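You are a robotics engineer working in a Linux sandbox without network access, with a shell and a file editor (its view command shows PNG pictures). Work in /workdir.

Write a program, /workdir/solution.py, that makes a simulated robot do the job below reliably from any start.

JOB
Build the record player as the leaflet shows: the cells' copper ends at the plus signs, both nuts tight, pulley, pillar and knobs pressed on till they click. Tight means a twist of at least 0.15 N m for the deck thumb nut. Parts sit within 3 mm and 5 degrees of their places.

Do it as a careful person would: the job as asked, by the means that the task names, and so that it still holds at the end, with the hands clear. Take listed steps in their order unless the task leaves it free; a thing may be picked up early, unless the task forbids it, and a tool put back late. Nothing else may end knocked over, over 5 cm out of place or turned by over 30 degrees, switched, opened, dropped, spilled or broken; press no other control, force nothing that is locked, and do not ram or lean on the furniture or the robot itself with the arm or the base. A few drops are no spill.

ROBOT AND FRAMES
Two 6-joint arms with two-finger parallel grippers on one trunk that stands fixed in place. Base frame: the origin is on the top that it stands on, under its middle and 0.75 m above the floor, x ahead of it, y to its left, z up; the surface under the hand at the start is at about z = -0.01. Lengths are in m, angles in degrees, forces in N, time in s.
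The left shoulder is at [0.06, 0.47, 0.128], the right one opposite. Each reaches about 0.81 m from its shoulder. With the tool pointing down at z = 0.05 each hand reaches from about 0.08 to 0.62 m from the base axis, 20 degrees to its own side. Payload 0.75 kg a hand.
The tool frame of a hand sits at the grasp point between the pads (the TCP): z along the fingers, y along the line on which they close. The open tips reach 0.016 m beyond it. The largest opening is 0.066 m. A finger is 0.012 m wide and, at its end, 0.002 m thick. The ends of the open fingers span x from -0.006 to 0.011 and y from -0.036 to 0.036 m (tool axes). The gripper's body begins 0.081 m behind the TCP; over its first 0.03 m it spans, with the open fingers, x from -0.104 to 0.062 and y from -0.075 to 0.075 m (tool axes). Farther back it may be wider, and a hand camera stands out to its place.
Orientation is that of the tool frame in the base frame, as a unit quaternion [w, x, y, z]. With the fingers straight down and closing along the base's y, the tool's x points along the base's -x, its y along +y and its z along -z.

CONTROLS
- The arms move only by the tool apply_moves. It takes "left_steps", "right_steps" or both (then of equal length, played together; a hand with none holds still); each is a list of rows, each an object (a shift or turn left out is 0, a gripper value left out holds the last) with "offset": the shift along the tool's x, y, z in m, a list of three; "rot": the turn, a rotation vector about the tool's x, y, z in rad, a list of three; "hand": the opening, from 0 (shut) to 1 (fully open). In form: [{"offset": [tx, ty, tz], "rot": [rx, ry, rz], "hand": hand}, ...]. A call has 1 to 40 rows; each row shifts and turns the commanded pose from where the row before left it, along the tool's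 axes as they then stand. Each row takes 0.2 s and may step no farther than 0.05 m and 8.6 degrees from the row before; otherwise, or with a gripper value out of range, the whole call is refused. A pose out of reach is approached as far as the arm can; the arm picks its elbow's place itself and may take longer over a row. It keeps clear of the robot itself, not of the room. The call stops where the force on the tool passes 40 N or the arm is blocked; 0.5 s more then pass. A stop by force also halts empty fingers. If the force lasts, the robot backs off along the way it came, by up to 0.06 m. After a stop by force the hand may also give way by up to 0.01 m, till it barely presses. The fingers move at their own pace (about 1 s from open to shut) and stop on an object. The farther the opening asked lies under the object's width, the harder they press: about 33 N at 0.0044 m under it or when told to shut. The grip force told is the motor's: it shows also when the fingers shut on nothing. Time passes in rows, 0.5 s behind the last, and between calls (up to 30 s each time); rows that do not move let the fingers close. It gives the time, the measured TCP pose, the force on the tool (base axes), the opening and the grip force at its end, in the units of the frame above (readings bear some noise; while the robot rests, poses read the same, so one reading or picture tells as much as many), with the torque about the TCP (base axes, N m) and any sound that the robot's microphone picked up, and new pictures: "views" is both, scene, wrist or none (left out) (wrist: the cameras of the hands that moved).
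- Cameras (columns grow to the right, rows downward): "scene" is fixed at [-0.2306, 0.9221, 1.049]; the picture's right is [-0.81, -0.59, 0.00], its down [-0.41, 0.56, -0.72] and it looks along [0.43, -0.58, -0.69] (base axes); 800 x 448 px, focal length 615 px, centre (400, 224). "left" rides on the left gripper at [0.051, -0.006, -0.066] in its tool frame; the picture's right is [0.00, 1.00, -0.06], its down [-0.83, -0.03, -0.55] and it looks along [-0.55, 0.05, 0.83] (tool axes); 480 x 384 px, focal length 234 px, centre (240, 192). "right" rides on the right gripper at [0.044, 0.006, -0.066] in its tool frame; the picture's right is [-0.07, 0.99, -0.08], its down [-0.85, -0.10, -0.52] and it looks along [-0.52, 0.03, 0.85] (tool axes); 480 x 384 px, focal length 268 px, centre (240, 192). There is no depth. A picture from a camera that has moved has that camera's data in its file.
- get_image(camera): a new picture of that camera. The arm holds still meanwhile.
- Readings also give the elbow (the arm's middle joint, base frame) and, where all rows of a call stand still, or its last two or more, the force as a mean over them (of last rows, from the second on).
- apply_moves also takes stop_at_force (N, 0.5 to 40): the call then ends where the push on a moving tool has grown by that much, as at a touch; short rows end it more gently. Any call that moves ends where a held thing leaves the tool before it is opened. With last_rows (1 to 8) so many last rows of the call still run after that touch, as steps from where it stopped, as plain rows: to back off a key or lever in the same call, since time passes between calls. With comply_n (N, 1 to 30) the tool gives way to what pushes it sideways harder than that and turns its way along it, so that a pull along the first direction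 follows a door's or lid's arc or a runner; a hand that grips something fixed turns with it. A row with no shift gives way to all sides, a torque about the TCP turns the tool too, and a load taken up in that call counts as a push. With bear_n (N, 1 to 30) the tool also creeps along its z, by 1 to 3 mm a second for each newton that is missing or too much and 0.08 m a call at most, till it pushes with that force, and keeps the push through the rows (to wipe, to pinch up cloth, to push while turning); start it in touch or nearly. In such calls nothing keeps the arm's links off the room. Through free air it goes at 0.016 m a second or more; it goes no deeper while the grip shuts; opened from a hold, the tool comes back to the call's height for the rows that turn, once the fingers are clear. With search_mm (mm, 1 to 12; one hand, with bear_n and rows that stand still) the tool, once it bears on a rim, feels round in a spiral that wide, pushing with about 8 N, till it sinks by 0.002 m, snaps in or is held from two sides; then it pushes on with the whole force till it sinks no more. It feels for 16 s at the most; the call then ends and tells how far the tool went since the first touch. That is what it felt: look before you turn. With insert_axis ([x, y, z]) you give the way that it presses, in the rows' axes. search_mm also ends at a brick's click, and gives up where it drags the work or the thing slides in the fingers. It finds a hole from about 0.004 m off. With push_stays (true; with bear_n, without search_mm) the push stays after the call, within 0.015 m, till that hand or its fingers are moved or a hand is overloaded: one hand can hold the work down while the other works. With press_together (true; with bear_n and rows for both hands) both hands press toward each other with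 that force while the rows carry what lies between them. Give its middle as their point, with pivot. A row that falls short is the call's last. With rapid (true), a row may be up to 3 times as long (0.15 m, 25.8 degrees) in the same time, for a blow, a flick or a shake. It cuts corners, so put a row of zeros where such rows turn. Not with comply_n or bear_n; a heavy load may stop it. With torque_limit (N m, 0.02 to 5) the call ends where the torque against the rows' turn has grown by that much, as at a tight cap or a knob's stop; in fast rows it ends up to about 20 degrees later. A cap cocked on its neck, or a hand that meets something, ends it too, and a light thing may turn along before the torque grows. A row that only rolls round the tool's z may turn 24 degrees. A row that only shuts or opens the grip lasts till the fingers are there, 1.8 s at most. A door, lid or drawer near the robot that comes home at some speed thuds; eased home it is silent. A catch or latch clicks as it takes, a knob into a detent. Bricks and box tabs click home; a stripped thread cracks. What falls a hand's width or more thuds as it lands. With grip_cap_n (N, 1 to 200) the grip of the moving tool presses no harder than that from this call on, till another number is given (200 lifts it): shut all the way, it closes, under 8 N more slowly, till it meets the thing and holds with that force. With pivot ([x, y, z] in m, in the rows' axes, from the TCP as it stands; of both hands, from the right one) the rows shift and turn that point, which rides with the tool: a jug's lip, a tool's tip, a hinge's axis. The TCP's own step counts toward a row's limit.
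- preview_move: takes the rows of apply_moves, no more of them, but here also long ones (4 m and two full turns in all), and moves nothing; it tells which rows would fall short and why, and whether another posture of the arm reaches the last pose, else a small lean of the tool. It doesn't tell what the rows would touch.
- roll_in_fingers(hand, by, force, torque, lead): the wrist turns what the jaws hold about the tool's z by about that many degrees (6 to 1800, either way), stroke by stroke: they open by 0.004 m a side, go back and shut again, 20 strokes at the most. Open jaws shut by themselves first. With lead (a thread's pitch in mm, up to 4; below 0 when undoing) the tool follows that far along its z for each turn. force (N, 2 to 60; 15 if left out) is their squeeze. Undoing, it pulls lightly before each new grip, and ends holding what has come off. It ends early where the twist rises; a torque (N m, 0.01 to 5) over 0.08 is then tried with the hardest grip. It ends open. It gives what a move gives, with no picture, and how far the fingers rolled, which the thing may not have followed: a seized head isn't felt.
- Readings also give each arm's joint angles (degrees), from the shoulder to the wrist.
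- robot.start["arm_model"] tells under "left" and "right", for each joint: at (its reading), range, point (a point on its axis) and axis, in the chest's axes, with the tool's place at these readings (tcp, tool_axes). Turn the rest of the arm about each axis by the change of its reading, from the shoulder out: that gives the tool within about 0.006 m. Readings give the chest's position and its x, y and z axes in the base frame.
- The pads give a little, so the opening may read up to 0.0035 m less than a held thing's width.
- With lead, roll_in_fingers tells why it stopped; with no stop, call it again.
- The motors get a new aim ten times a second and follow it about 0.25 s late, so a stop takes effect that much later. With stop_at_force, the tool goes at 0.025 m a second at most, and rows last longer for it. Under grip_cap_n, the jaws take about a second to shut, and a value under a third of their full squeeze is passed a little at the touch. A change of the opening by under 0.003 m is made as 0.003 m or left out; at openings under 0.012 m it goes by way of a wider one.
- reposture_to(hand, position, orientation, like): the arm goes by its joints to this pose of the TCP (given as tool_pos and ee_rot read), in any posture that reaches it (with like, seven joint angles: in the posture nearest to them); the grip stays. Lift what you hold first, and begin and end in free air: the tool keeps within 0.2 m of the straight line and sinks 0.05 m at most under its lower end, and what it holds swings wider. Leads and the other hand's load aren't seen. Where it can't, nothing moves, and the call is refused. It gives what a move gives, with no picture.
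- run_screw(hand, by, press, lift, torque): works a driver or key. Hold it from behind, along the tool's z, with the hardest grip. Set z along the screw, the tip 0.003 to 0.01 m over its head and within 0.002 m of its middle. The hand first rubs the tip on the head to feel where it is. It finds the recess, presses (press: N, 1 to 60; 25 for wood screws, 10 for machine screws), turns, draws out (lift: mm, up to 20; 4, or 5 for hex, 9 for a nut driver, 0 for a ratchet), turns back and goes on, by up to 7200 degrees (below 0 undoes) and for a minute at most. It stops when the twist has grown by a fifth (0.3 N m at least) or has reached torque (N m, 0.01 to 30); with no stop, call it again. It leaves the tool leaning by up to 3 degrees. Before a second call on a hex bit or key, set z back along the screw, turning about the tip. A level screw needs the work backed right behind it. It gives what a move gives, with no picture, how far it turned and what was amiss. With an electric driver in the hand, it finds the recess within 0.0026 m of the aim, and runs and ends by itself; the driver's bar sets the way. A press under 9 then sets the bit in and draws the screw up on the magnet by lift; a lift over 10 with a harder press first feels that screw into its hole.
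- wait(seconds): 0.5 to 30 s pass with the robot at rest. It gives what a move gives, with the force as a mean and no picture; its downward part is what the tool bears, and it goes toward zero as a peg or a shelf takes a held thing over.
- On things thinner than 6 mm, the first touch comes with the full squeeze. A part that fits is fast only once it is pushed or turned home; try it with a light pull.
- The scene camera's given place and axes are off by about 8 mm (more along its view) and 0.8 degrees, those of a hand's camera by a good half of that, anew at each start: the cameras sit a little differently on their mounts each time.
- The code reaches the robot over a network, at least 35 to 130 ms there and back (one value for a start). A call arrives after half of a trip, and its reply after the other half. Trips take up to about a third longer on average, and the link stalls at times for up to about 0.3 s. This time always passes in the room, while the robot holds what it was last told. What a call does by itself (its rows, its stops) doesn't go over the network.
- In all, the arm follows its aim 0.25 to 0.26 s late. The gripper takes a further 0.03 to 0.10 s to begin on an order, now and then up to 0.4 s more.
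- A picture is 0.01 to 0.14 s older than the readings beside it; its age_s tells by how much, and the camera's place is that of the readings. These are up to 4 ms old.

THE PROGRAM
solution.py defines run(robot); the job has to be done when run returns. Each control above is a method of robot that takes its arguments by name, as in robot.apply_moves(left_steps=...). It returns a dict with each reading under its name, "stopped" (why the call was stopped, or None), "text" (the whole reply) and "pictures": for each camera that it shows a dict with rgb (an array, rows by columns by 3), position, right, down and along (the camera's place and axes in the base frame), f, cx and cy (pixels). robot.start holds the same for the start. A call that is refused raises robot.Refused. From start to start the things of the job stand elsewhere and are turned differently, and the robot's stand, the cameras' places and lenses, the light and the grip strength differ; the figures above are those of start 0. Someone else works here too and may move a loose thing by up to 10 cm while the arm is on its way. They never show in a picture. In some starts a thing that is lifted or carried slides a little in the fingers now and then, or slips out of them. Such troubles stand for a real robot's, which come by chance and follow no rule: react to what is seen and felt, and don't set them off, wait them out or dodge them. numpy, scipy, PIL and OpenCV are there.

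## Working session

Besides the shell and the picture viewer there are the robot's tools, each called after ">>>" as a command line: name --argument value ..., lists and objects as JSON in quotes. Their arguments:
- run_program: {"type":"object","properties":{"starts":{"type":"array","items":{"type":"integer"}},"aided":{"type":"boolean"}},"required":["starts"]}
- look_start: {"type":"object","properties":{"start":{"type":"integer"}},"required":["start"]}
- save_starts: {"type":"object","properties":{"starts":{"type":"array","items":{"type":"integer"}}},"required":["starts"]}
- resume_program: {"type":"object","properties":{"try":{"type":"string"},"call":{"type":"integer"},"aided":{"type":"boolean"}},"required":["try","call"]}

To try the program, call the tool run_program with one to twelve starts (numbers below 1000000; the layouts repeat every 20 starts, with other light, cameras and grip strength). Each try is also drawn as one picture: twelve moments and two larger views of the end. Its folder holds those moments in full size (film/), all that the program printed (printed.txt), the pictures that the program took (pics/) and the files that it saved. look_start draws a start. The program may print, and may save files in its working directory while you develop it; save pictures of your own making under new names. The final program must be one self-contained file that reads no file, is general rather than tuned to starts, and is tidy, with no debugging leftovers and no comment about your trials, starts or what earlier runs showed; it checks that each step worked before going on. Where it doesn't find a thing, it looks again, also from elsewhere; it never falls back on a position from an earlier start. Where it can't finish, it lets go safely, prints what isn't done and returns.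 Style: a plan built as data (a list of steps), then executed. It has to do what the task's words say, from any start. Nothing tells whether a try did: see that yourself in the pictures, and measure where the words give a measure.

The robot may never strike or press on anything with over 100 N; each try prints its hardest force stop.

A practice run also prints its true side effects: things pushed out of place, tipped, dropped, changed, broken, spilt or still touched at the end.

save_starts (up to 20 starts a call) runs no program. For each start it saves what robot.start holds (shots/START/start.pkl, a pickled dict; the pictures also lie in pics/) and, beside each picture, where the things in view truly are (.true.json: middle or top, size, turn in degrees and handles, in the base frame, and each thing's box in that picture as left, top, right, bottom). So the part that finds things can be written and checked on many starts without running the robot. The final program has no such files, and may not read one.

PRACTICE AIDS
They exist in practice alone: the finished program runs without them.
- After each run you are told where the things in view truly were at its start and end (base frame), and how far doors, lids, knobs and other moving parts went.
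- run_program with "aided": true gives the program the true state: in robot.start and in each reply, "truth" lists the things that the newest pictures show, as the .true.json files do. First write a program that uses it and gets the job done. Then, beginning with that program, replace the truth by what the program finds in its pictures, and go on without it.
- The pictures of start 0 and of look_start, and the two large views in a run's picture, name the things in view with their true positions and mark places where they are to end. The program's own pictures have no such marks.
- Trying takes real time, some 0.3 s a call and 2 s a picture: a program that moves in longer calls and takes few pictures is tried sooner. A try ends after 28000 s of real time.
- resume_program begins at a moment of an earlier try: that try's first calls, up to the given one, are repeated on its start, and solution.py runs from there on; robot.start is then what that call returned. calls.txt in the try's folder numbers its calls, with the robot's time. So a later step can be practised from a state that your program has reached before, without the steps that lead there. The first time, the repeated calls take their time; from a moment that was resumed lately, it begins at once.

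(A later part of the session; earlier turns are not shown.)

```bash
cd /workdir && cat src/50_calibrate.py src/55_find.py
```

```text
# ---------------------------------------------------------------------------
# Calibration: where the cameras sit, and how far the joints' readings are off
# ---------------------------------------------------------------------------

def finger_edges(opening):
    """The edges of both fingers that their camera sees, in the tool frame."""
    shape = Shape(spacing=1.5)
    for side in (1, -1):
        for start, end, weight in FINGER_LINES:
            ends = (np.array([start, end]) + opening / 2 / MM * EY) * (1, side, 1)
            shape.line(*ends, -side * EY, -side * EY, crease=weight)
    return shape


def calibrate_mount(arm, views):
    """Place the camera against the fingers, which alone stay sharp in the mean of its pictures."""
    mean = View(np.mean([view.rgb for view in views], 0).round(), views[0].focal, views[0].centre + 0.5, arm.mount)
    fingers, trust = finger_edges(views[0].opening), trusting(np.eye(4), 3.5 * MM, 0.45 * DEG)
    fits = [fit_shape(fingers, [mean], pose(np.multiply(start, 4 * MM)), trust, (12, 8, 5, 3, 2, 1.5),
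                      expected=np.eye(4)) for start in itertools.product((-1, 0, 1), repeat=3)]
    best = max(fits, key=lambda fit: fit.support)
    if best.support < 0.4:
        raise Trouble(f"the {arm.name} camera does not show the fingers")
    arm.mount = inverse(best.pose) @ arm.mount


def match_features(views):
    """Pairs of picture points that look alike: the two views' numbers and the rays in their cameras' axes."""
    sift, found, pairs, rays = cv2.SIFT_create(900, contrastThreshold=0.015), [], [], []
    for view in views:
        grey = cv2.cvtColor(view.rgb, cv2.COLOR_RGB2GRAY)
        points, looks = sift.detectAndCompute(grey, cv2.erode(view.free, np.ones((9, 9))))
        pixels = np.reshape([point.pt for point in points], (-1, 2)) - 0.25
        looks = np.sqrt(looks / looks.sum(1, keepdims=True)) if points else None
        found.append((view.rays(pixels) @ view.pose[:3, :3], looks))
    for (i, (rays_i, looks_i)), (j, (rays_j, looks_j)) in itertools.combinations(enumerate(found), 2):
        if min(len(rays_i), len(rays_j)) < 8:
            continue
        unlike = 1 - looks_i @ looks_j.T
        own, other = np.arange(len(unlike)), unlike.argmin(1)
        keep, nearest = unlike.argmin(0)[other] == own, unlike[own, other]
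        unlike[own, other] = 1
        keep &= nearest < 0.6 * unlike.min(1)
        if keep.sum() >= 8:
            chosen = np.flatnonzero(keep)[np.argsort(nearest[keep])[:80]]
            pairs += [(i, j)] * len(chosen)
            rays += list(np.stack([rays_i[chosen], rays_j[other[chosen]]], 1))
    return np.array(pairs), np.array(rays)


def crossings(cameras, pairs, rays):
    """For pairs of rays: the angle by which they miss each other, and where they come nearest."""
    first, second = np.einsum("nkij,nkj->kni", cameras[pairs, :3, :3], rays)
    base = cameras[pairs[:, 1], :3, 3] - cameras[pairs[:, 0], :3, 3]
    normal, beside_first, beside_second = np.cross(first, second), np.cross(base, first), np.cross(base, second)
    miss = dot(base, normal) / np.hypot(norm(beside_first), norm(beside_second))
    depth = dot(beside_second, normal) / np.maximum(dot(normal, normal), 1e-12)
    depth = np.where((depth > 0) & (norm(normal) > 0.2), depth, np.nan)
    return miss, cameras[pairs[:, 0], :3, 3] + depth[:, None] * first


def edge_sightings(views, things, reach):
    """The things' edges as found in the views: view, thing, point on it, normal of the plane of sight, weight."""
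    rows = []
    for number, view in enumerate(views):
        for index, thing in enumerate(things):
            others = [other for other in things if other is not thing]
            _, points, normals, weight = visible_outline(view, thing.shape, thing.pose, others, reach)
            if len(points) < 4:
                continue
            pixels = view.project(apply(thing.pose, points))
            offset, clear = find_edges(view, pixels, normals, reach)
            pixels += offset[:, None] * normals
            planes = unit(np.cross(view.rays(pixels), view.rays(pixels + normals[:, ::-1] * (1, -1))))
            rows.append((np.full(len(points), number), np.full(len(points), index), points,
                         planes @ view.pose[:3, :3], weight * clear * 60 / (30 + weight.sum())))
    return [np.concatenate(column) for column in zip(*rows)]


class Calibration:
    """Finds the errors of each arm's joint zeros, stand and wrist at which all pictures agree."""

    def __init__(self, arms, views):
        self.arms = arms
        self.views = [view for arm in arms for view in views if view.arm is arm]
        self.readings = [np.array([view.joints for view in views if view.arm is arm]) for arm in arms]
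        self.prior = np.diag(np.tile(ERROR_SPREAD, 2) ** -2)
        for arm in arms:
            calibrate_mount(arm, [view for view in views if view.arm is arm])
        self.adopt(np.zeros(36))
        self.pairs, self.rays = match_features(self.views)

    def adopt(self, errors):
        self.errors = errors
        self.cameras(errors)
        for view in self.views:
            view.place()

    def cameras(self, errors):
        """Give the arms these errors; returns where that puts the camera of each view."""
        for arm, (zero, stand, wrist) in zip(self.arms, errors[:36].reshape(2, 3, 6)):
            arm.zero_error, arm.stand_error, arm.wrist_error = zero, from_twist(stand), from_twist(wrist)
        return np.concatenate([arm.tool_at(readings) @ arm.mount for arm, readings in zip(self.arms, self.readings)])

    @staticmethod
    def solve(misses, weights, values, prior, widths):
        """Robust least squares; misses beyond each of the widths in turn count less and less."""
        for width in widths:
            miss = misses(values)
            slopes = np.transpose([(misses(values + 1e-6 * step) - miss) / 1e-6 for step in np.eye(len(values))])
            share = 0.2 * weights / (width ** 2 * (1 + (miss / width) ** 2) ** 1.5)
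            values = values - np.linalg.solve(slopes.T @ (slopes * share[:, None]) + prior,
                                              slopes.T @ (share * miss) + prior @ values)
        return values

    def on_features(self):
        self.adopt(self.solve(lambda errors: crossings(self.cameras(errors), self.pairs, self.rays)[0], 1.0,
                              self.errors, self.prior, np.r_[np.geomspace(4, 0.15, 14), 0.15, 0.15] * DEG))

    def on_things(self, things, reach):
        """Refine on the edges of level things, whose poses follow; returns by what share they look too small."""
        number, index, points, planes, weights = edge_sightings(self.views, things, reach)
        level = [pose(thing.pose[:3, 3], turn(heading(thing.pose[:3, 0]) * EZ)) for thing in things]

        def placed(values):
            return np.array([where @ from_twist(twist) for where, twist in zip(level, values[36:-1].reshape(-1, 6))])

        def misses(values):
            cameras, frames = self.cameras(values), placed(values)[index]
            sight = np.einsum("nij,nj->ni", frames[:, :3, :3], points * (1 + values[-1])) + frames[:, :3, 3]
            off_plane = np.einsum("ni,nij,nj->n", unit(sight - cameras[number, :3, 3]), cameras[number, :3, :3], planes)
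            return np.r_[crossings(cameras, self.pairs, self.rays)[0], off_plane]

        values = np.r_[self.errors, np.ravel([to_twist(inverse(a) @ b.pose) for a, b in zip(level, things)]), 0]
        upright = trusting(np.eye(4), 0.1, (0.03 * DEG, 0.03 * DEG, 1))
        values = self.solve(misses, np.r_[np.full(len(self.pairs), 0.5), weights], values,
                            block_diag(self.prior, *[upright] * len(things), 100), np.array([0.1, 0.06]) * reach * DEG)
        self.adopt(values[:36])
        for thing, where in zip(things, placed(values)):
            thing.pose = where
        return values[-1]

    def points(self):
        """Where matching rays meet."""
        miss, points = crossings(self.cameras(self.errors), self.pairs, self.rays)
        return points[(abs(miss) < 0.4 * DEG) & np.isfinite(points[:, 0])]


ERROR_SPREAD = np.r_[np.radians([1.0, 1, 1, 2, 2, 4]), np.repeat([1.5 * MM, 0.2 * DEG, 1.2 * MM, 0.6 * DEG], 3)]
FINGER_LINES = (((-1.48, 0, 15.85), (8.78, 0, 15.85), 1), ((-1.48, 0, 15.85), (-9.6, 0, -35), 1),
                ((8.78, 0.7, 15.85), (17.7, 11.7, -20), 1), ((12.35, 0, 1.5), (17.7, 0, -20), 0.3),
                ((4.72, 0, -5.28), (0.24, 0, -30), 0.5), ((4.72, 0, -5.28), (13.2, 0, -35), 1))
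# ---------------------------------------------------------------------------
# Finding things in pictures
# ---------------------------------------------------------------------------

GRID_STEP = 3 * MM
GRID = np.stack(np.meshgrid(np.arange(-0.06, 0.74, GRID_STEP), np.arange(-0.66, 0.66, GRID_STEP), [0.0],
                            indexing="ij"), -1)[:, :, 0]


def peaks(score, apart, count):
    """The grid places of the highest local maxima."""
    top = (score == ndimage.maximum_filter(score, 2 * int(apart / GRID_STEP) + 1)) & (score > 0)
    return [tuple(cell) for cell in np.argwhere(top)[np.argsort(-score[top])[:count]]]


def level_edges(views, height):
    """Edges on which the views agree at this height, as vectors of twice their direction."""
    total, count = 0.0, 0.5
    for view in views:
        pixels = view.project(GRID + np.multiply.outer(height, EZ))
        shown = cv2.erode(lookup(view.free, pixels), np.ones((3, 3))) * (norm(GRID - view.pose[:3, 3]) < 0.5)
        plan = sample(cv2.GaussianBlur(view.rgb, (0, 0), 1.2), pixels).astype(np.float32) @ OPPONENT.T
        doubled = ((cv2.Sobel(plan, -1, 0, 1) + 1j * cv2.Sobel(plan, -1, 1, 0)) ** 2).sum(-1)
        total, count = total + shown * doubled / (abs(doubled) + 40 ** 2), count + shown
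    return ndimage.gaussian_filter(total / count, 1.0)


def rectangles(views, height, half, scales, count=3):
    """Likely level rectangles of this size: the pose of their middle, and their scale."""
    spectrum = np.fft.fft2(level_edges(views, height))
    options = list(itertools.product(scales, np.arange(0, np.pi, 6 / max(half))))
    corners = np.array([complex(i * half[0], j * half[1]) for i, j in SQUARE]) * MM / GRID_STEP
    sides = np.roll(corners, -1) - corners
    border = corners + np.linspace(0, 1, 200)[:, None] * sides
    best, choice = np.zeros(spectrum.shape), np.zeros(spectrum.shape, int)
    for index, (scale, yaw) in enumerate(options):
        cells, template = np.rint(border * scale * np.exp(1j * yaw)), np.zeros_like(spectrum)
        np.add.at(template, (cells.real.astype(int), cells.imag.astype(int)),
                  np.broadcast_to(-(sides * np.exp(1j * yaw)) ** 2 / abs(sides), cells.shape))
        score = np.fft.ifft2(spectrum * np.fft.fft2(template).conj()).real
        best, choice = np.maximum(best, score), np.where(score > best, index, choice)
    return [(pose(GRID[cell] + height * EZ, turn(options[choice[cell]][1] * EZ)), options[choice[cell]][0])
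            for cell in peaks(best, 0.03, count)]


def circles(views, height, radius):
    """For each grid place, how well the views show a level circle round it."""
    reach = np.arange(-int(radius / GRID_STEP) - 2, int(radius / GRID_STEP) + 3)
    offset = reach[:, None] + 1j * reach
    band = np.exp(-(abs(offset) - radius / GRID_STEP) ** 2)
    return ndimage.correlate(level_edges(views, height), band * np.exp(2j * np.angle(offset)) / band.sum()).real


def nearest_views(views, points, count):
    """The views that show most of these points, and largest."""
    points = np.reshape(points, (-1, 3))
    worth = [np.mean(view.shows(points) / norm(points - view.pose[:3, 3])) for view in views]
    return [views[i] for i in np.argsort(worth)[::-1][:count] if worth[i] > 0]


class Palette:
    """Tells how surely a pixel shows a paint rather than the usual colours of the workplace."""

    LOW, STEP, SIZE = np.array([-1.1, -1.7, -2.2]), np.array([0.06, 0.06, 0.15]), (46, 46, 24)

    def __init__(self, views, board_points, table_points):
        def colours(view, points):
            return lookup(view.rgb, view.project(points[view.shows(points)]))

        self.grey = {arm: np.median(np.vstack([colours(view, board_points) for view in views if view.arm is arm]), 0)
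                     for arm in {view.arm for view in views}}
        seen = np.concatenate([self.bins(colours(view, table_points), view.arm) for view in views])
        usual = ndimage.gaussian_filter(np.bincount(seen, minlength=np.prod(self.SIZE)).reshape(self.SIZE) / len(seen), 0.7)
        centres = self.LOW + self.STEP * np.indices(self.SIZE).reshape(3, -1).T
        self.odds = np.array([np.exp(-0.5 * norm((centres - mean) / spread) ** 2) for mean, spread in PAINTS.values()])
        self.odds /= self.odds.sum(1, keepdims=True)
        self.odds = (self.odds / (self.odds + 2 * usual.ravel() + 2e-5)).astype(np.float32)

    def bins(self, rgb, arm):
        tint = np.log(rgb / self.grey[arm] + 0.06) @ np.array([[1, -1, 0], [0, -1, 1], [1 / 3] * 3]).T
        index = np.rint((tint - self.LOW) / self.STEP).astype(int)
        return np.ravel_multi_index(tuple(np.moveaxis(index, -1, 0)), self.SIZE, mode="clip").astype(np.uint16)

    def sureness(self, view, pixels, paint):
        if "bins" not in view.memo:
            view.memo["bins"] = self.bins(cv2.GaussianBlur(view.rgb, (0, 0), 0.7), view.arm)
        return self.odds[paint, lookup(view.memo["bins"], pixels)]


def likely_places(kind, scale, views, palette, ground, allowed, count):
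    """Grid places at which most views show this kind's colour or rim."""
    size, paint = kind.mark[3] * MM / GRID_STEP, list(PAINTS).index(kind.paint)
    points = GRID + (ground + min(kind.mark[3], 13) * MM)[..., None] * EZ
    total, weight = 0.0, 3.0
    for view in views:
        pixels = view.project(points)
        shown = lookup(view.free, pixels)
        sure = palette.sureness(view, pixels, paint) * shown
        worth = shown * np.maximum(1 / norm(points - view.pose[:3, 3]) ** 2 - 4, 0)
        total += worth * (cv2.GaussianBlur(sure, (0, 0), 0.55 * size) - cv2.GaussianBlur(sure, (0, 0), 1.4 * size))
        weight += worth
    score = total / weight
    if kind.rim:
        score += 0.4 * circles(views, ground + kind.rim[1] * scale * MM, kind.rim[0] * scale * MM)
    return [points[cell] for cell in peaks(score * allowed - 0.02, 1.2 * kind.mark[3] * MM, count)]


def likeness(shape, views, palette, where, shifts=np.zeros((1, 3)), others=()):
    """For each shift of the pose, how well the edges and how well the colours agree with the views (0 to 1)."""
    edges, edge_count, colours, colour_count = np.zeros(len(shifts)), 5.0, np.zeros(len(shifts)), 2.0
    middle = apply(where, shape.middle)
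    for view in views:
        moves = (view.project(middle + shifts) - view.project(middle))[:, None]
        _, points, normals, weight = visible_outline(view, shape, where, others)
        found = lookup(view.edge_field(), view.project(apply(where, points)) + moves)
        edges, edge_count = edges + (found * (normals @ (1, -1j)) ** 2).real @ weight, edge_count + weight.sum()
        eye = apply(inverse(where), view.pose[:3, 3])
        facing = dot(unit(eye - shape.skin[:, :3]), shape.skin[:, 3:6])
        index = unhidden(view, shape, where, shape.skin[:, :3], (facing > 0.3) & (shape.skin[:, 6] != STEEL), others)
        pixels = view.project(apply(where, shape.skin[index, :3])) + moves
        colours += palette.sureness(view, pixels, shape.skin[index, 6].astype(int)) @ facing[index]
        colour_count += facing[index].sum()
    return edges / edge_count, colours / colour_count


def stances(kind):
    """The rotations to try for a loose part, and for each whether it lies flat."""
    for tilt in kind.tilts:
        count = 1 + int(17 * abs(np.sin(tilt * DEG))) if kind.is_round else 7 + int(norm(kind.mark[:2]))
        for rotation in about(2, np.arange(count) * 2 * np.pi / count) @ about(1, tilt * DEG):
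            yield rotation, tilt % 90 == 0


def resting(shape, rotation, place):
    """The pose at which a shape so turned has its origin over the place and its lowest point level with it."""
    return pose(place - (shape.edges[:, :3] @ rotation[2]).min() * EZ, rotation)


def recognise(kind, shape, views, palette, place, floors, others=()):
    """The best pose of a loose part whose mark is near this place, and a score for it."""
    span = int(np.clip(kind.mark[3] / 3, 4, 12))
    steps = np.arange(-span, span + 1) * 1.8 * MM
    guesses = {True: [], False: []}
    for rotation, flat in stances(kind):
        lifts = np.unique(floors) if flat else np.arange(min(floors), max(floors) + 2 * MM, 3 * MM)
        shifts = np.array(list(itertools.product(steps, steps, lifts - lifts[0])))
        where = resting(shape, rotation, np.r_[(place - rotation @ kind.mark[:3] * shape.unit)[:2], lifts[0]])
        edges, colours = likeness(shape, views[:4], palette, where, shifts, others)
        score = edges + 0.4 * colours
        guesses[flat].append((score.max(), shifted(where, shifts[score.argmax()])))
    found = []
    for options, count, shift, spin, worth in ((guesses[True], 3, (3, 3, 1), (0.3, 0.3, 6), 1.0),
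                                               (guesses[True] + guesses[False], 3, 3, 8, 0.85)):
        for _, where in sorted(options, key=lambda guess: -guess[0])[:count]:
            trust = trusting(where, np.multiply(shift, MM), np.radians(spin))
            fit = fit_shape(shape, views, where, trust, (4, 3, 2.5, 2, 1.5), others, 0.6 * MM)
            found.append((worth * rating(kind, shape, views, palette, fit, others), fit.pose))
    return max(found, key=lambda option: option[0])


def spill(kind, shape, view, palette, where):
    """How much of the part's colour shows just outside its outline."""
    hull = cv2.convexHull(view.project(apply(where, shape.edges[:, :3])).astype(np.float32))[:, 0]
    out = about(2, np.arange(24) * np.pi / 12)[:, :2, 0]
    margin = 1 + 1.2 * MM * view.focal / norm(where[:3, 3] - view.pose[:3, 3])
    return palette.sureness(view, hull[(hull @ out.T).argmax(0)] + margin * out, list(PAINTS).index(kind.paint)).mean()


def rating(kind, shape, views, palette, fit, others=()):
    colours = likeness(shape, views, palette, fit.pose, others=others)[1][0]
    beyond = np.mean([spill(kind, shape, view, palette, fit.pose) for view in views])
    return fit.support * np.sqrt(max(colours - (0.4 if kind.paint == "dark" else 1) * beyond, 0))


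STEEL = list(PAINTS).index("steel")


@dataclass(eq=False)
class Thing:
    kind: Kind
    shape: Shape
    pose: np.ndarray

    @property
    def middle(self):
        return apply(self.pose, self.shape.middle)

    def distance(self, points):
        return self.shape.distance(apply(inverse(self.pose), points))

    def hides(self, points, eye):
        return self.shape.hides(apply(inverse(self.pose), points), apply(inverse(self.pose), eye))
```

```bash
cd /workdir && cat src/58_scene.py src/60_plan.py
```

```text
# ---------------------------------------------------------------------------
# The scene: what is known of the workplace
# ---------------------------------------------------------------------------

CROSS = np.c_[SQUARE, np.zeros(4)]
LEAST_SCORE = 0.27


def find_plate(kind, views, height, top, half, scales):
    """The case, deck or board by its outline, which lies at this height and `top` above its origin; and its scale."""
    found = []
    for (outline, scale), yaw in itertools.product(rectangles(views, height, half, scales, 2), (0, np.pi)):
        where = outline @ pose(-top * scale * MM * EZ, turn(yaw * EZ))
        near = nearest_views(views, apply(where, kind.build(Shape(scale)).edges[::10, :3]), 12)
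        for reaches in ((10, 6), (5, 3), (3, 2)):
            fit = fit_shape(kind.build(Shape(scale)), near, where, trusting(where, 0.01, (0.01, 0.01, 0.05)), reaches,
                            slack=0.5 * MM)
            where, scale = fit.pose, scale * (1 + np.clip(fit.stretch, -0.03, 0.03) * (len(scales) > 1))
        found.append((fit.support, where, scale))
    support, where, scale = max(found, key=lambda option: option[0])
    if support < 0.33:
        raise Trouble(f"the {kind.name} was not found")
    return Thing(kind, kind.build(Shape(scale)), where), scale


def find_leaflet(points, case):
    """The leaflet's easel as a box behind the plane that holds most of the points above the case's height."""
    points = points[(points[:, 2] > case.pose[2, 3] + 0.07) & (norm(points - case.middle) < 0.5)]
    if len(points) < 50:
        raise Trouble("the leaflet was not found")
    a, b, c = points[np.random.default_rng(0).integers(len(points), size=(3, 400))]
    normals = unit(np.cross(b - a, c - a))
    on_plane = (abs(points @ normals.T - dot(normals, a)) < 4 * MM) & (norm(normals) > 0.5)
    points = points[on_plane[:, on_plane.sum(0).argmax()]]
    normal = np.linalg.svd(points - points.mean(0), full_matrices=False)[2][2]
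    normal *= np.sign(normal @ (case.middle - points[0]))
    across = unit(np.cross(EZ, normal))
    where = pose(points.mean(0), np.transpose([across, np.cross(normal, across), normal]))
    low, high = np.percentile(apply(inverse(where), points)[:, 0] / MM, (1, 99)) + (-40, 40)
    return Thing(None, Shape().solid(((low + high) / 2, 50, -100), ((high - low) / 2, 300, 100)), where)


def robot_body(arms):
    shape = Shape().solid((0, 0, 50), (52, 52, 60), is_round=True).solid((-15, 0, 400), (40, 40, 400), is_round=True)
    for x, y, _ in (arm.chain.shoulder / MM for arm in arms):
        shape.solid((x - 48, y, 5), (150, 102, 13)).solid((x, y, 80), (68, 68, 80), is_round=True)
    return Thing(None, shape, np.eye(4))


class Scene:
    """Built from a survey of the workplace, which also calibrates the arms."""

    def __init__(self, arms, views):
        calibration = Calibration(arms, views)
        calibration.on_features()
        self.case, scale = find_plate(CASE, views, 0.05, RIM, (137, 97), (0.92, 0.96, 1.0, 1.04))
        foot = self.case.pose[2, 3]
        self.deck = find_plate(DECK, views, foot + 12 * MM, 0, (140, 100), (scale,))[0]
        self.board = find_plate(BOARD, views, foot, 0, BOARD_HALF, (scale,))[0]
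        plates = self.case, self.deck, self.board
        for reach in (5, 3, 2, 2):
            scale *= 1 + calibration.on_things(plates, reach)
            for plate in plates:
                plate.shape = plate.kind.build(Shape(scale))
        self.unit = scale * MM
        self.shapes = {kind: kind.build(Shape(scale, max(2.0, kind.mark[3] / 20))) for kind in KINDS}
        self.table = self.board.pose[2, 3] - BOARD_THICKNESS * self.unit
        self.fixtures = [self.board, find_leaflet(calibration.points(), self.case), robot_body(arms)]
        self.parts = [self.case, self.deck]
        points = (GRID + self.ground(GRID)[..., None] * EZ)[::3, ::3].reshape(-1, 3)
        self.palette = Palette(views, points[abs(points[:, 2] - self.board.pose[2, 3]) < MM], points)
        self.clutter = abs(level_edges(views, self.ground(GRID)))

    def ground(self, points):
        """The height of what lies under these points."""
        height = np.full(np.shape(points)[:-1], self.table)
        for thing, half, top in ((self.board, BOARD_HALF, 0), (self.case, (132, 92), FLOOR), (self.deck, (140, 100), 0)):
            inside = (abs(apply(inverse(thing.pose), points)[..., :2]) < np.multiply(half, self.unit)).all(-1)
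            height = np.where(inside, np.maximum(height, thing.pose[2, 3] + top * self.unit), height)
        return height

    def around(self, point, *apart_from):
        """The things that may hide something at this point."""
        return [part for part in self.parts if part not in apart_from and part.distance(point[None])[0] < 0.05]

    def candidates(self, kind, views, allowed, count):
        """Scored poses at which the views may show a part of this kind."""
        found = []
        for place in likely_places(kind, self.unit / MM, views, self.palette, self.ground(GRID), allowed, count):
            others = [other for other in self.around(place) if other.kind in (CASE, DECK)]
            clear = [view for view in views if not any(other.hides([place], view.pose[:3, 3])[0] for other in others)]
            near = nearest_views(clear, place + CROSS * kind.mark[3] * MM, 5)
            if near:
                floors = self.ground(place + CROSS * 8 * MM)
                found.append(recognise(kind, self.shapes[kind], near, self.palette, place, floors, others))
        return found

    def discover(self, wanted, views, near=(0, 0, 0), within=np.inf):
        """Add to the parts those of the wanted kinds that the views show; returns them."""
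        points = GRID + (self.ground(GRID)[..., None] + 10 * MM) * EZ
        allowed = norm((GRID - near)[..., :2]) < within
        for thing in self.fixtures + self.parts:
            allowed &= thing.distance(points) > 0
        options = [(score, Thing(kind, self.shapes[kind], where)) for kind in dict.fromkeys(wanted) for score, where in
                   self.candidates(kind, views, allowed, 2 + 2 * sum(other.paint == kind.paint for other in wanted))]
        wanted, found = list(wanted), []
        for score, thing in sorted(options, key=lambda option: -option[0]):
            skin = apply(thing.pose, thing.shape.skin[:, :3])
            apart = all(np.mean(part.distance(skin) < -1.5 * MM) < 0.08 and part.distance(thing.middle[None])[0] > 0
                        for part in self.parts if {part.kind, thing.kind} != {PILLAR, STAND})
            if score > LEAST_SCORE and thing.kind in wanted and apart:
                wanted.remove(thing.kind)
                found.append(thing)
                self.parts.append(thing)
        return found

    def find_again(self, part, views, near=(0, 0, 0), within=np.inf):
        """Give a part that has moved its new pose; tells whether the views show it."""
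        known = self.parts
        self.parts = [other for other in known if other is not part]
        found = self.discover([part.kind], views, near, within)
        self.parts = known
        if found:
            part.pose = found[0].pose
        return bool(found)

    def clearance(self, tools, spheres, things):
        """The least gap between spheres that ride with each tool pose and the fixtures or these things."""
        centres = spheres[:, :3] @ np.swapaxes(tools[:, :3, :3], 1, 2) + tools[:, None, :3, 3]
        gap = centres[..., 2] - self.table
        for thing in self.fixtures + things:
            gap = np.minimum(gap, thing.distance(centres))
        return gap - spheres[:, 3]
# ---------------------------------------------------------------------------
# Planning grips, viewpoints and ways
# ---------------------------------------------------------------------------

PITCHES = np.radians(np.add.outer((-180, -90, 0, 90), (-37, -29, -21, -14, -8, -4, 0, 4, 8, 14, 21, 29, 37, 45))).ravel()
SPINS = np.radians(np.arange(0, 360, 10))
PLAY = 10 * MM          # how much wider than a part the fingers open
HOVER = 25 * MM
REGRIP_COST = 4.0


def hand_spheres(arm, opening):
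    """Spheres that cover the hand with a margin: centre in the tool frame, and radius."""
    rows = [(0, 0, -125, 42), (0, 0, -165, 42), (0, 0, -200, 48), (45, 0, -100, 25), (-50, 0, -112, 28)]
    rows += [(x, y, -122, 33) for x in (-65, -86) for y in (-12, 12)]
    rows += [(x, y, -93, 20) for x in (-13, 18) for y in range(-64, 65, 16)]
    rows += [(*apply(arm.mount, -8 * MM * EZ) / MM, 25)]
    for side, back in itertools.product((1, -1), (88, 74, 58, 44, 33, 24, 16, 10, 5, 0.6)):
        radius = min(0.9 + 0.307 * back, 20) / 2
        for x in np.linspace(-1.5 - 0.17 * back + radius, 8.8 + 0.28 * back - radius, 3):
            rows.append((x, side * (opening / 2 / MM + radius), FINGERTIP / MM - back, radius + 0.6 + 0.06 * back))
    return np.array(rows) * MM


def strain(arm, tools):
    """How awkward each tool pose is for the arm; infinite out of reach."""
    joints = np.degrees(arm.joints_for(tools))
    excess = (np.maximum(52 - joints[..., 2], 0) / 14, np.maximum(joints[..., 2] - 140, 0) / 15, joints[..., 3] / 70,
              np.maximum(40 - joints[..., 4], 0) / 15, np.maximum(abs(joints[..., 5]) - 90, 0) / 90)
    return np.where(arm.reaches(tools), sum(term ** 2 for term in excess), np.inf)


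def grips_on(part):
    """Tool poses in the part's frame, by hold, pitch about the closing line and spin about the hold's axis."""
    grips = np.zeros((len(part.kind.holds), len(PITCHES), len(SPINS), 4, 4)) + np.eye(4)
    slant = abs(wrap(4 * PITCHES)) / 4
    for tools, hold in zip(grips, part.kind.holds):
        tools[..., :3, :3] = swing(EZ, hold.axis) @ leaning(SPINS, PITCHES[:, None])
        bites = (hold.bite * part.shape.unit - PAD_HALF * np.sin(slant)) / np.cos(slant)
        tools[..., :3, 3] = (np.multiply(hold.middle, part.shape.unit) - PAD_MIDDLE * tools[..., :3, 0]
                             - (FINGERTIP - bites)[:, None, None] * tools[..., :3, 2])
    return grips


def tool_costs(scene, arm, tools, opening, things, leave, easy_lean=25 * DEG):
    """The cost of each tool pose among these things; the arm must also reach it shifted by `leave`."""
    lean, roll = angle(tools[..., :3, 2], -EZ), np.arcsin(np.clip(tools[..., 2, 1], -1, 1))
    costs = (strain(arm, tools) + strain(arm, tools + pose(leave) - np.eye(4))) / 2
    costs += np.where(lean < 58 * DEG, (lean / easy_lean) ** 2 + (roll / (15 * DEG)) ** 2, np.inf)
    possible, spheres = np.isfinite(costs), hand_spheres(arm, opening)
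    gaps = scene.clearance(tools[possible], spheres, things)
    tight = np.maximum(1 - gaps / (0.6 * MM + 0.5 * spheres[:, 3]), 0).max(1)
    costs[possible] += np.where(tight > 1.5, np.inf, 3 * tight ** 3)
    return costs


def grip_costs(scene, arm, part, where, leave=0.012 * EZ, easy_lean=25 * DEG):
    """The cost of each grip on the part at this pose."""
    things = [other for other in scene.parts if other is not part] + [Thing(part.kind, part.shape, where)]
    return np.array([tool_costs(scene, arm, where @ grips, hold.width * scene.unit + PLAY, things, leave, easy_lean)
                     + hold.along_x * 30 * np.cos(SPINS) ** 2 + 3 * rank
                     for rank, (hold, grips) in enumerate(zip(part.kind.holds, grips_on(part)))])


def free_places(scene, part, count=3):
    """Bare, level places between the arms where the part may be set down."""
    radius = norm(part.shape.edges[:, :3] - part.shape.middle).max()
    ground = scene.ground(GRID)
    points, size = GRID + ground[..., None] * EZ, 2 * int((0.8 * radius + 6 * MM) / GRID_STEP) + 1
    room = np.min([thing.distance(points + 0.03 * EZ) for thing in scene.fixtures + scene.parts if thing is not part], 0)
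    uneven = ndimage.maximum_filter(ground, size) - ndimage.minimum_filter(ground, size)
    cost = (norm(GRID - (0.26, 0, 0)) / 0.15 + 4 * ndimage.maximum_filter(scene.clutter, size) + uneven / (2 * MM)
            + ndimage.maximum_filter(np.maximum(0.029 - room, 0), size + 4) / (4 * MM))
    inside_case = abs(ground - scene.case.pose[2, 3] - FLOOR * scene.unit) < 1e-6
    return [points[cell] for cell in peaks(np.exp(-cost) * ~inside_case, 0.06, count)]


def resting_poses(scene, part):
    """Poses in which the part may wait for a new grip."""
    poses = []
    for place, tilt in itertools.product(free_places(scene, part), [t for t in part.kind.tilts if t in (0, 90)]):
        for yaw in SPINS[:1] if part.kind.is_round and not tilt else SPINS[::4]:
            rotation = about(2, yaw) @ about(1, tilt * DEG)
            poses.append(resting(part.shape, rotation, place - rotation @ part.shape.middle * (1, 1, 0)))
    return poses


def route(scene, arms, part, seat_costs, must_rest):
    """The next leg of the part's cheapest way to its seat: arm, grip, and the pose to rest at (None for the seat).

    `seat_costs` holds the cost of each grip at the seat, for each arm.
    """
    def any_spin(costs):
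        return costs.min(-1, keepdims=True) if part.kind.is_round else costs

    here = np.array([grip_costs(scene, arm, part, part.pose) for arm in arms])
    options = [(here + any_spin(seat_costs) + 20 * must_rest, None)]
    if options[0][0].min() > REGRIP_COST + 1:
        poses = resting_poses(scene, part)
        there = any_spin(np.array([[grip_costs(scene, arm, part, where) for arm in arms] for where in poses]))
        flat = there.reshape(len(poses), -1)
        onward = (flat + any_spin(seat_costs).ravel()).min(1) + REGRIP_COST
        onward = np.minimum(onward, [((flat + costs).min(1) + onward).min() + REGRIP_COST for costs in flat])
        options += [(here + costs + rest, where) for costs, rest, where in zip(there, onward, poses)]
    costs, where = min(options, key=lambda option: option[0].min())
    if not np.isfinite(costs.min()):
        raise Trouble(f"there is no way to take the {part.kind.name} to its seat")
    index = np.unravel_index(costs.argmin(), costs.shape)
    return arms[index[0]], part.kind.holds[index[1]], grips_on(part)[index[1:]], where


def viewpoints(scene, arm, point, standoff, count):
    """Tool poses aimed at the point whose camera sees it from different sides."""
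    rotations = leaning(SPINS[::2], np.radians([-30, -15, 0, 15, 30, 45])[:, None]).reshape(-1, 3, 3)
    tools = np.array([pose(point - rotation @ (PAD_MIDDLE, 0, standoff), rotation) for rotation in rotations])
    eyes = (tools @ arm.mount)[:, :3, 3]
    cost = strain(arm, tools) + (angle(tools[:, :3, 2], -EZ) / (40 * DEG)) ** 2
    cost[scene.clearance(tools, hand_spheres(arm, FULL_OPENING), scene.parts).min(1) < 8 * MM] = np.inf
    cost += [5 * scene.case.hides([point], eye)[0] for eye in eyes]
    chosen, joints = [], arm.joints
    while len(chosen) < count and np.isfinite(cost).any():
        best = np.argmin(cost + 0.25 * abs(arm.joints_for(tools) - joints)[:, 5])
        chosen.append((cost[best], tools[best]))
        cost = cost + 4 * np.exp(-(angle(eyes - point, eyes[best] - point) / (28 * DEG)) ** 2)
        joints = arm.joints_for(tools[best])
    return chosen


def nearest_reach(arm, tool, reach=LONGEST_REACH):
    """Joint angles for the tool pose, drawn in toward the shoulder as far as the reach needs."""
    wrist = apply(tool, -WRIST_TO_TCP * EZ) - arm.chain.shoulder
    excess = norm(wrist[:2]) - np.sqrt(reach ** 2 - wrist[2] ** 2)
    if excess > 0 and (reach < LONGEST_REACH or not arm.reaches(tool)):
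        tool = shifted(tool, -excess * unit(wrist * (1, 1, 0)))
    return np.clip(arm.joints_for(tool), JOINT_LOW, JOINT_HIGH)


def climb(arm, joints, height, reach):
    """Stations from these joint angles straight up to a height, and there drawn in to a reach."""
    tool = arm.tool_at(joints)
    rise = max(height - tool[2, 3], 0)
    stations = [nearest_reach(arm, shifted(tool, step * EZ)) for step in np.linspace(0, rise, 2 + int(rise / 0.015))]
    return stations + [nearest_reach(arm, shifted(tool, rise * EZ), reach)]


def way_to(scene, arm, goal):
    """Stations that take the hand and its load up, across and down to these joint angles."""
    spheres = hand_spheres(arm, FULL_OPENING)
    if arm.held:
        points = apply(arm.grip, arm.held.shape.edges[::4, :3])
        spheres = np.vstack([spheres, np.c_[points, np.zeros(len(points))]])
    things = [part for part in scene.parts if part is not arm.held]
    lowest, options = min(arm.tool[2, 3], arm.tool_at(goal)[2, 3]), []
    for rise, reach in itertools.product((0, 0.025, 0.05, 0.075, 0.1, 0.13, 0.17), (LONGEST_REACH, 0.52, 0.44)):
        up, down = climb(arm, arm.joints, lowest + rise, reach), climb(arm, goal, lowest + rise, reach)[::-1]
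        across = up[-2:] + down[:2]
        tools = arm.tool_at(np.vstack([np.linspace(a, b, n) for a, b, n in zip(across, across[1:], (6, 40, 6))]))
        gap = scene.clearance(tools, spheres, things).min()
        options.append((gap - 0.02 * rise, up + down))
        if gap > 18 * MM:
            break
    gap, stations = max(options, key=lambda option: option[0])
    if gap < -4 * MM:
        raise Trouble(f"the {arm.name} hand has no free way")
    return stations
```

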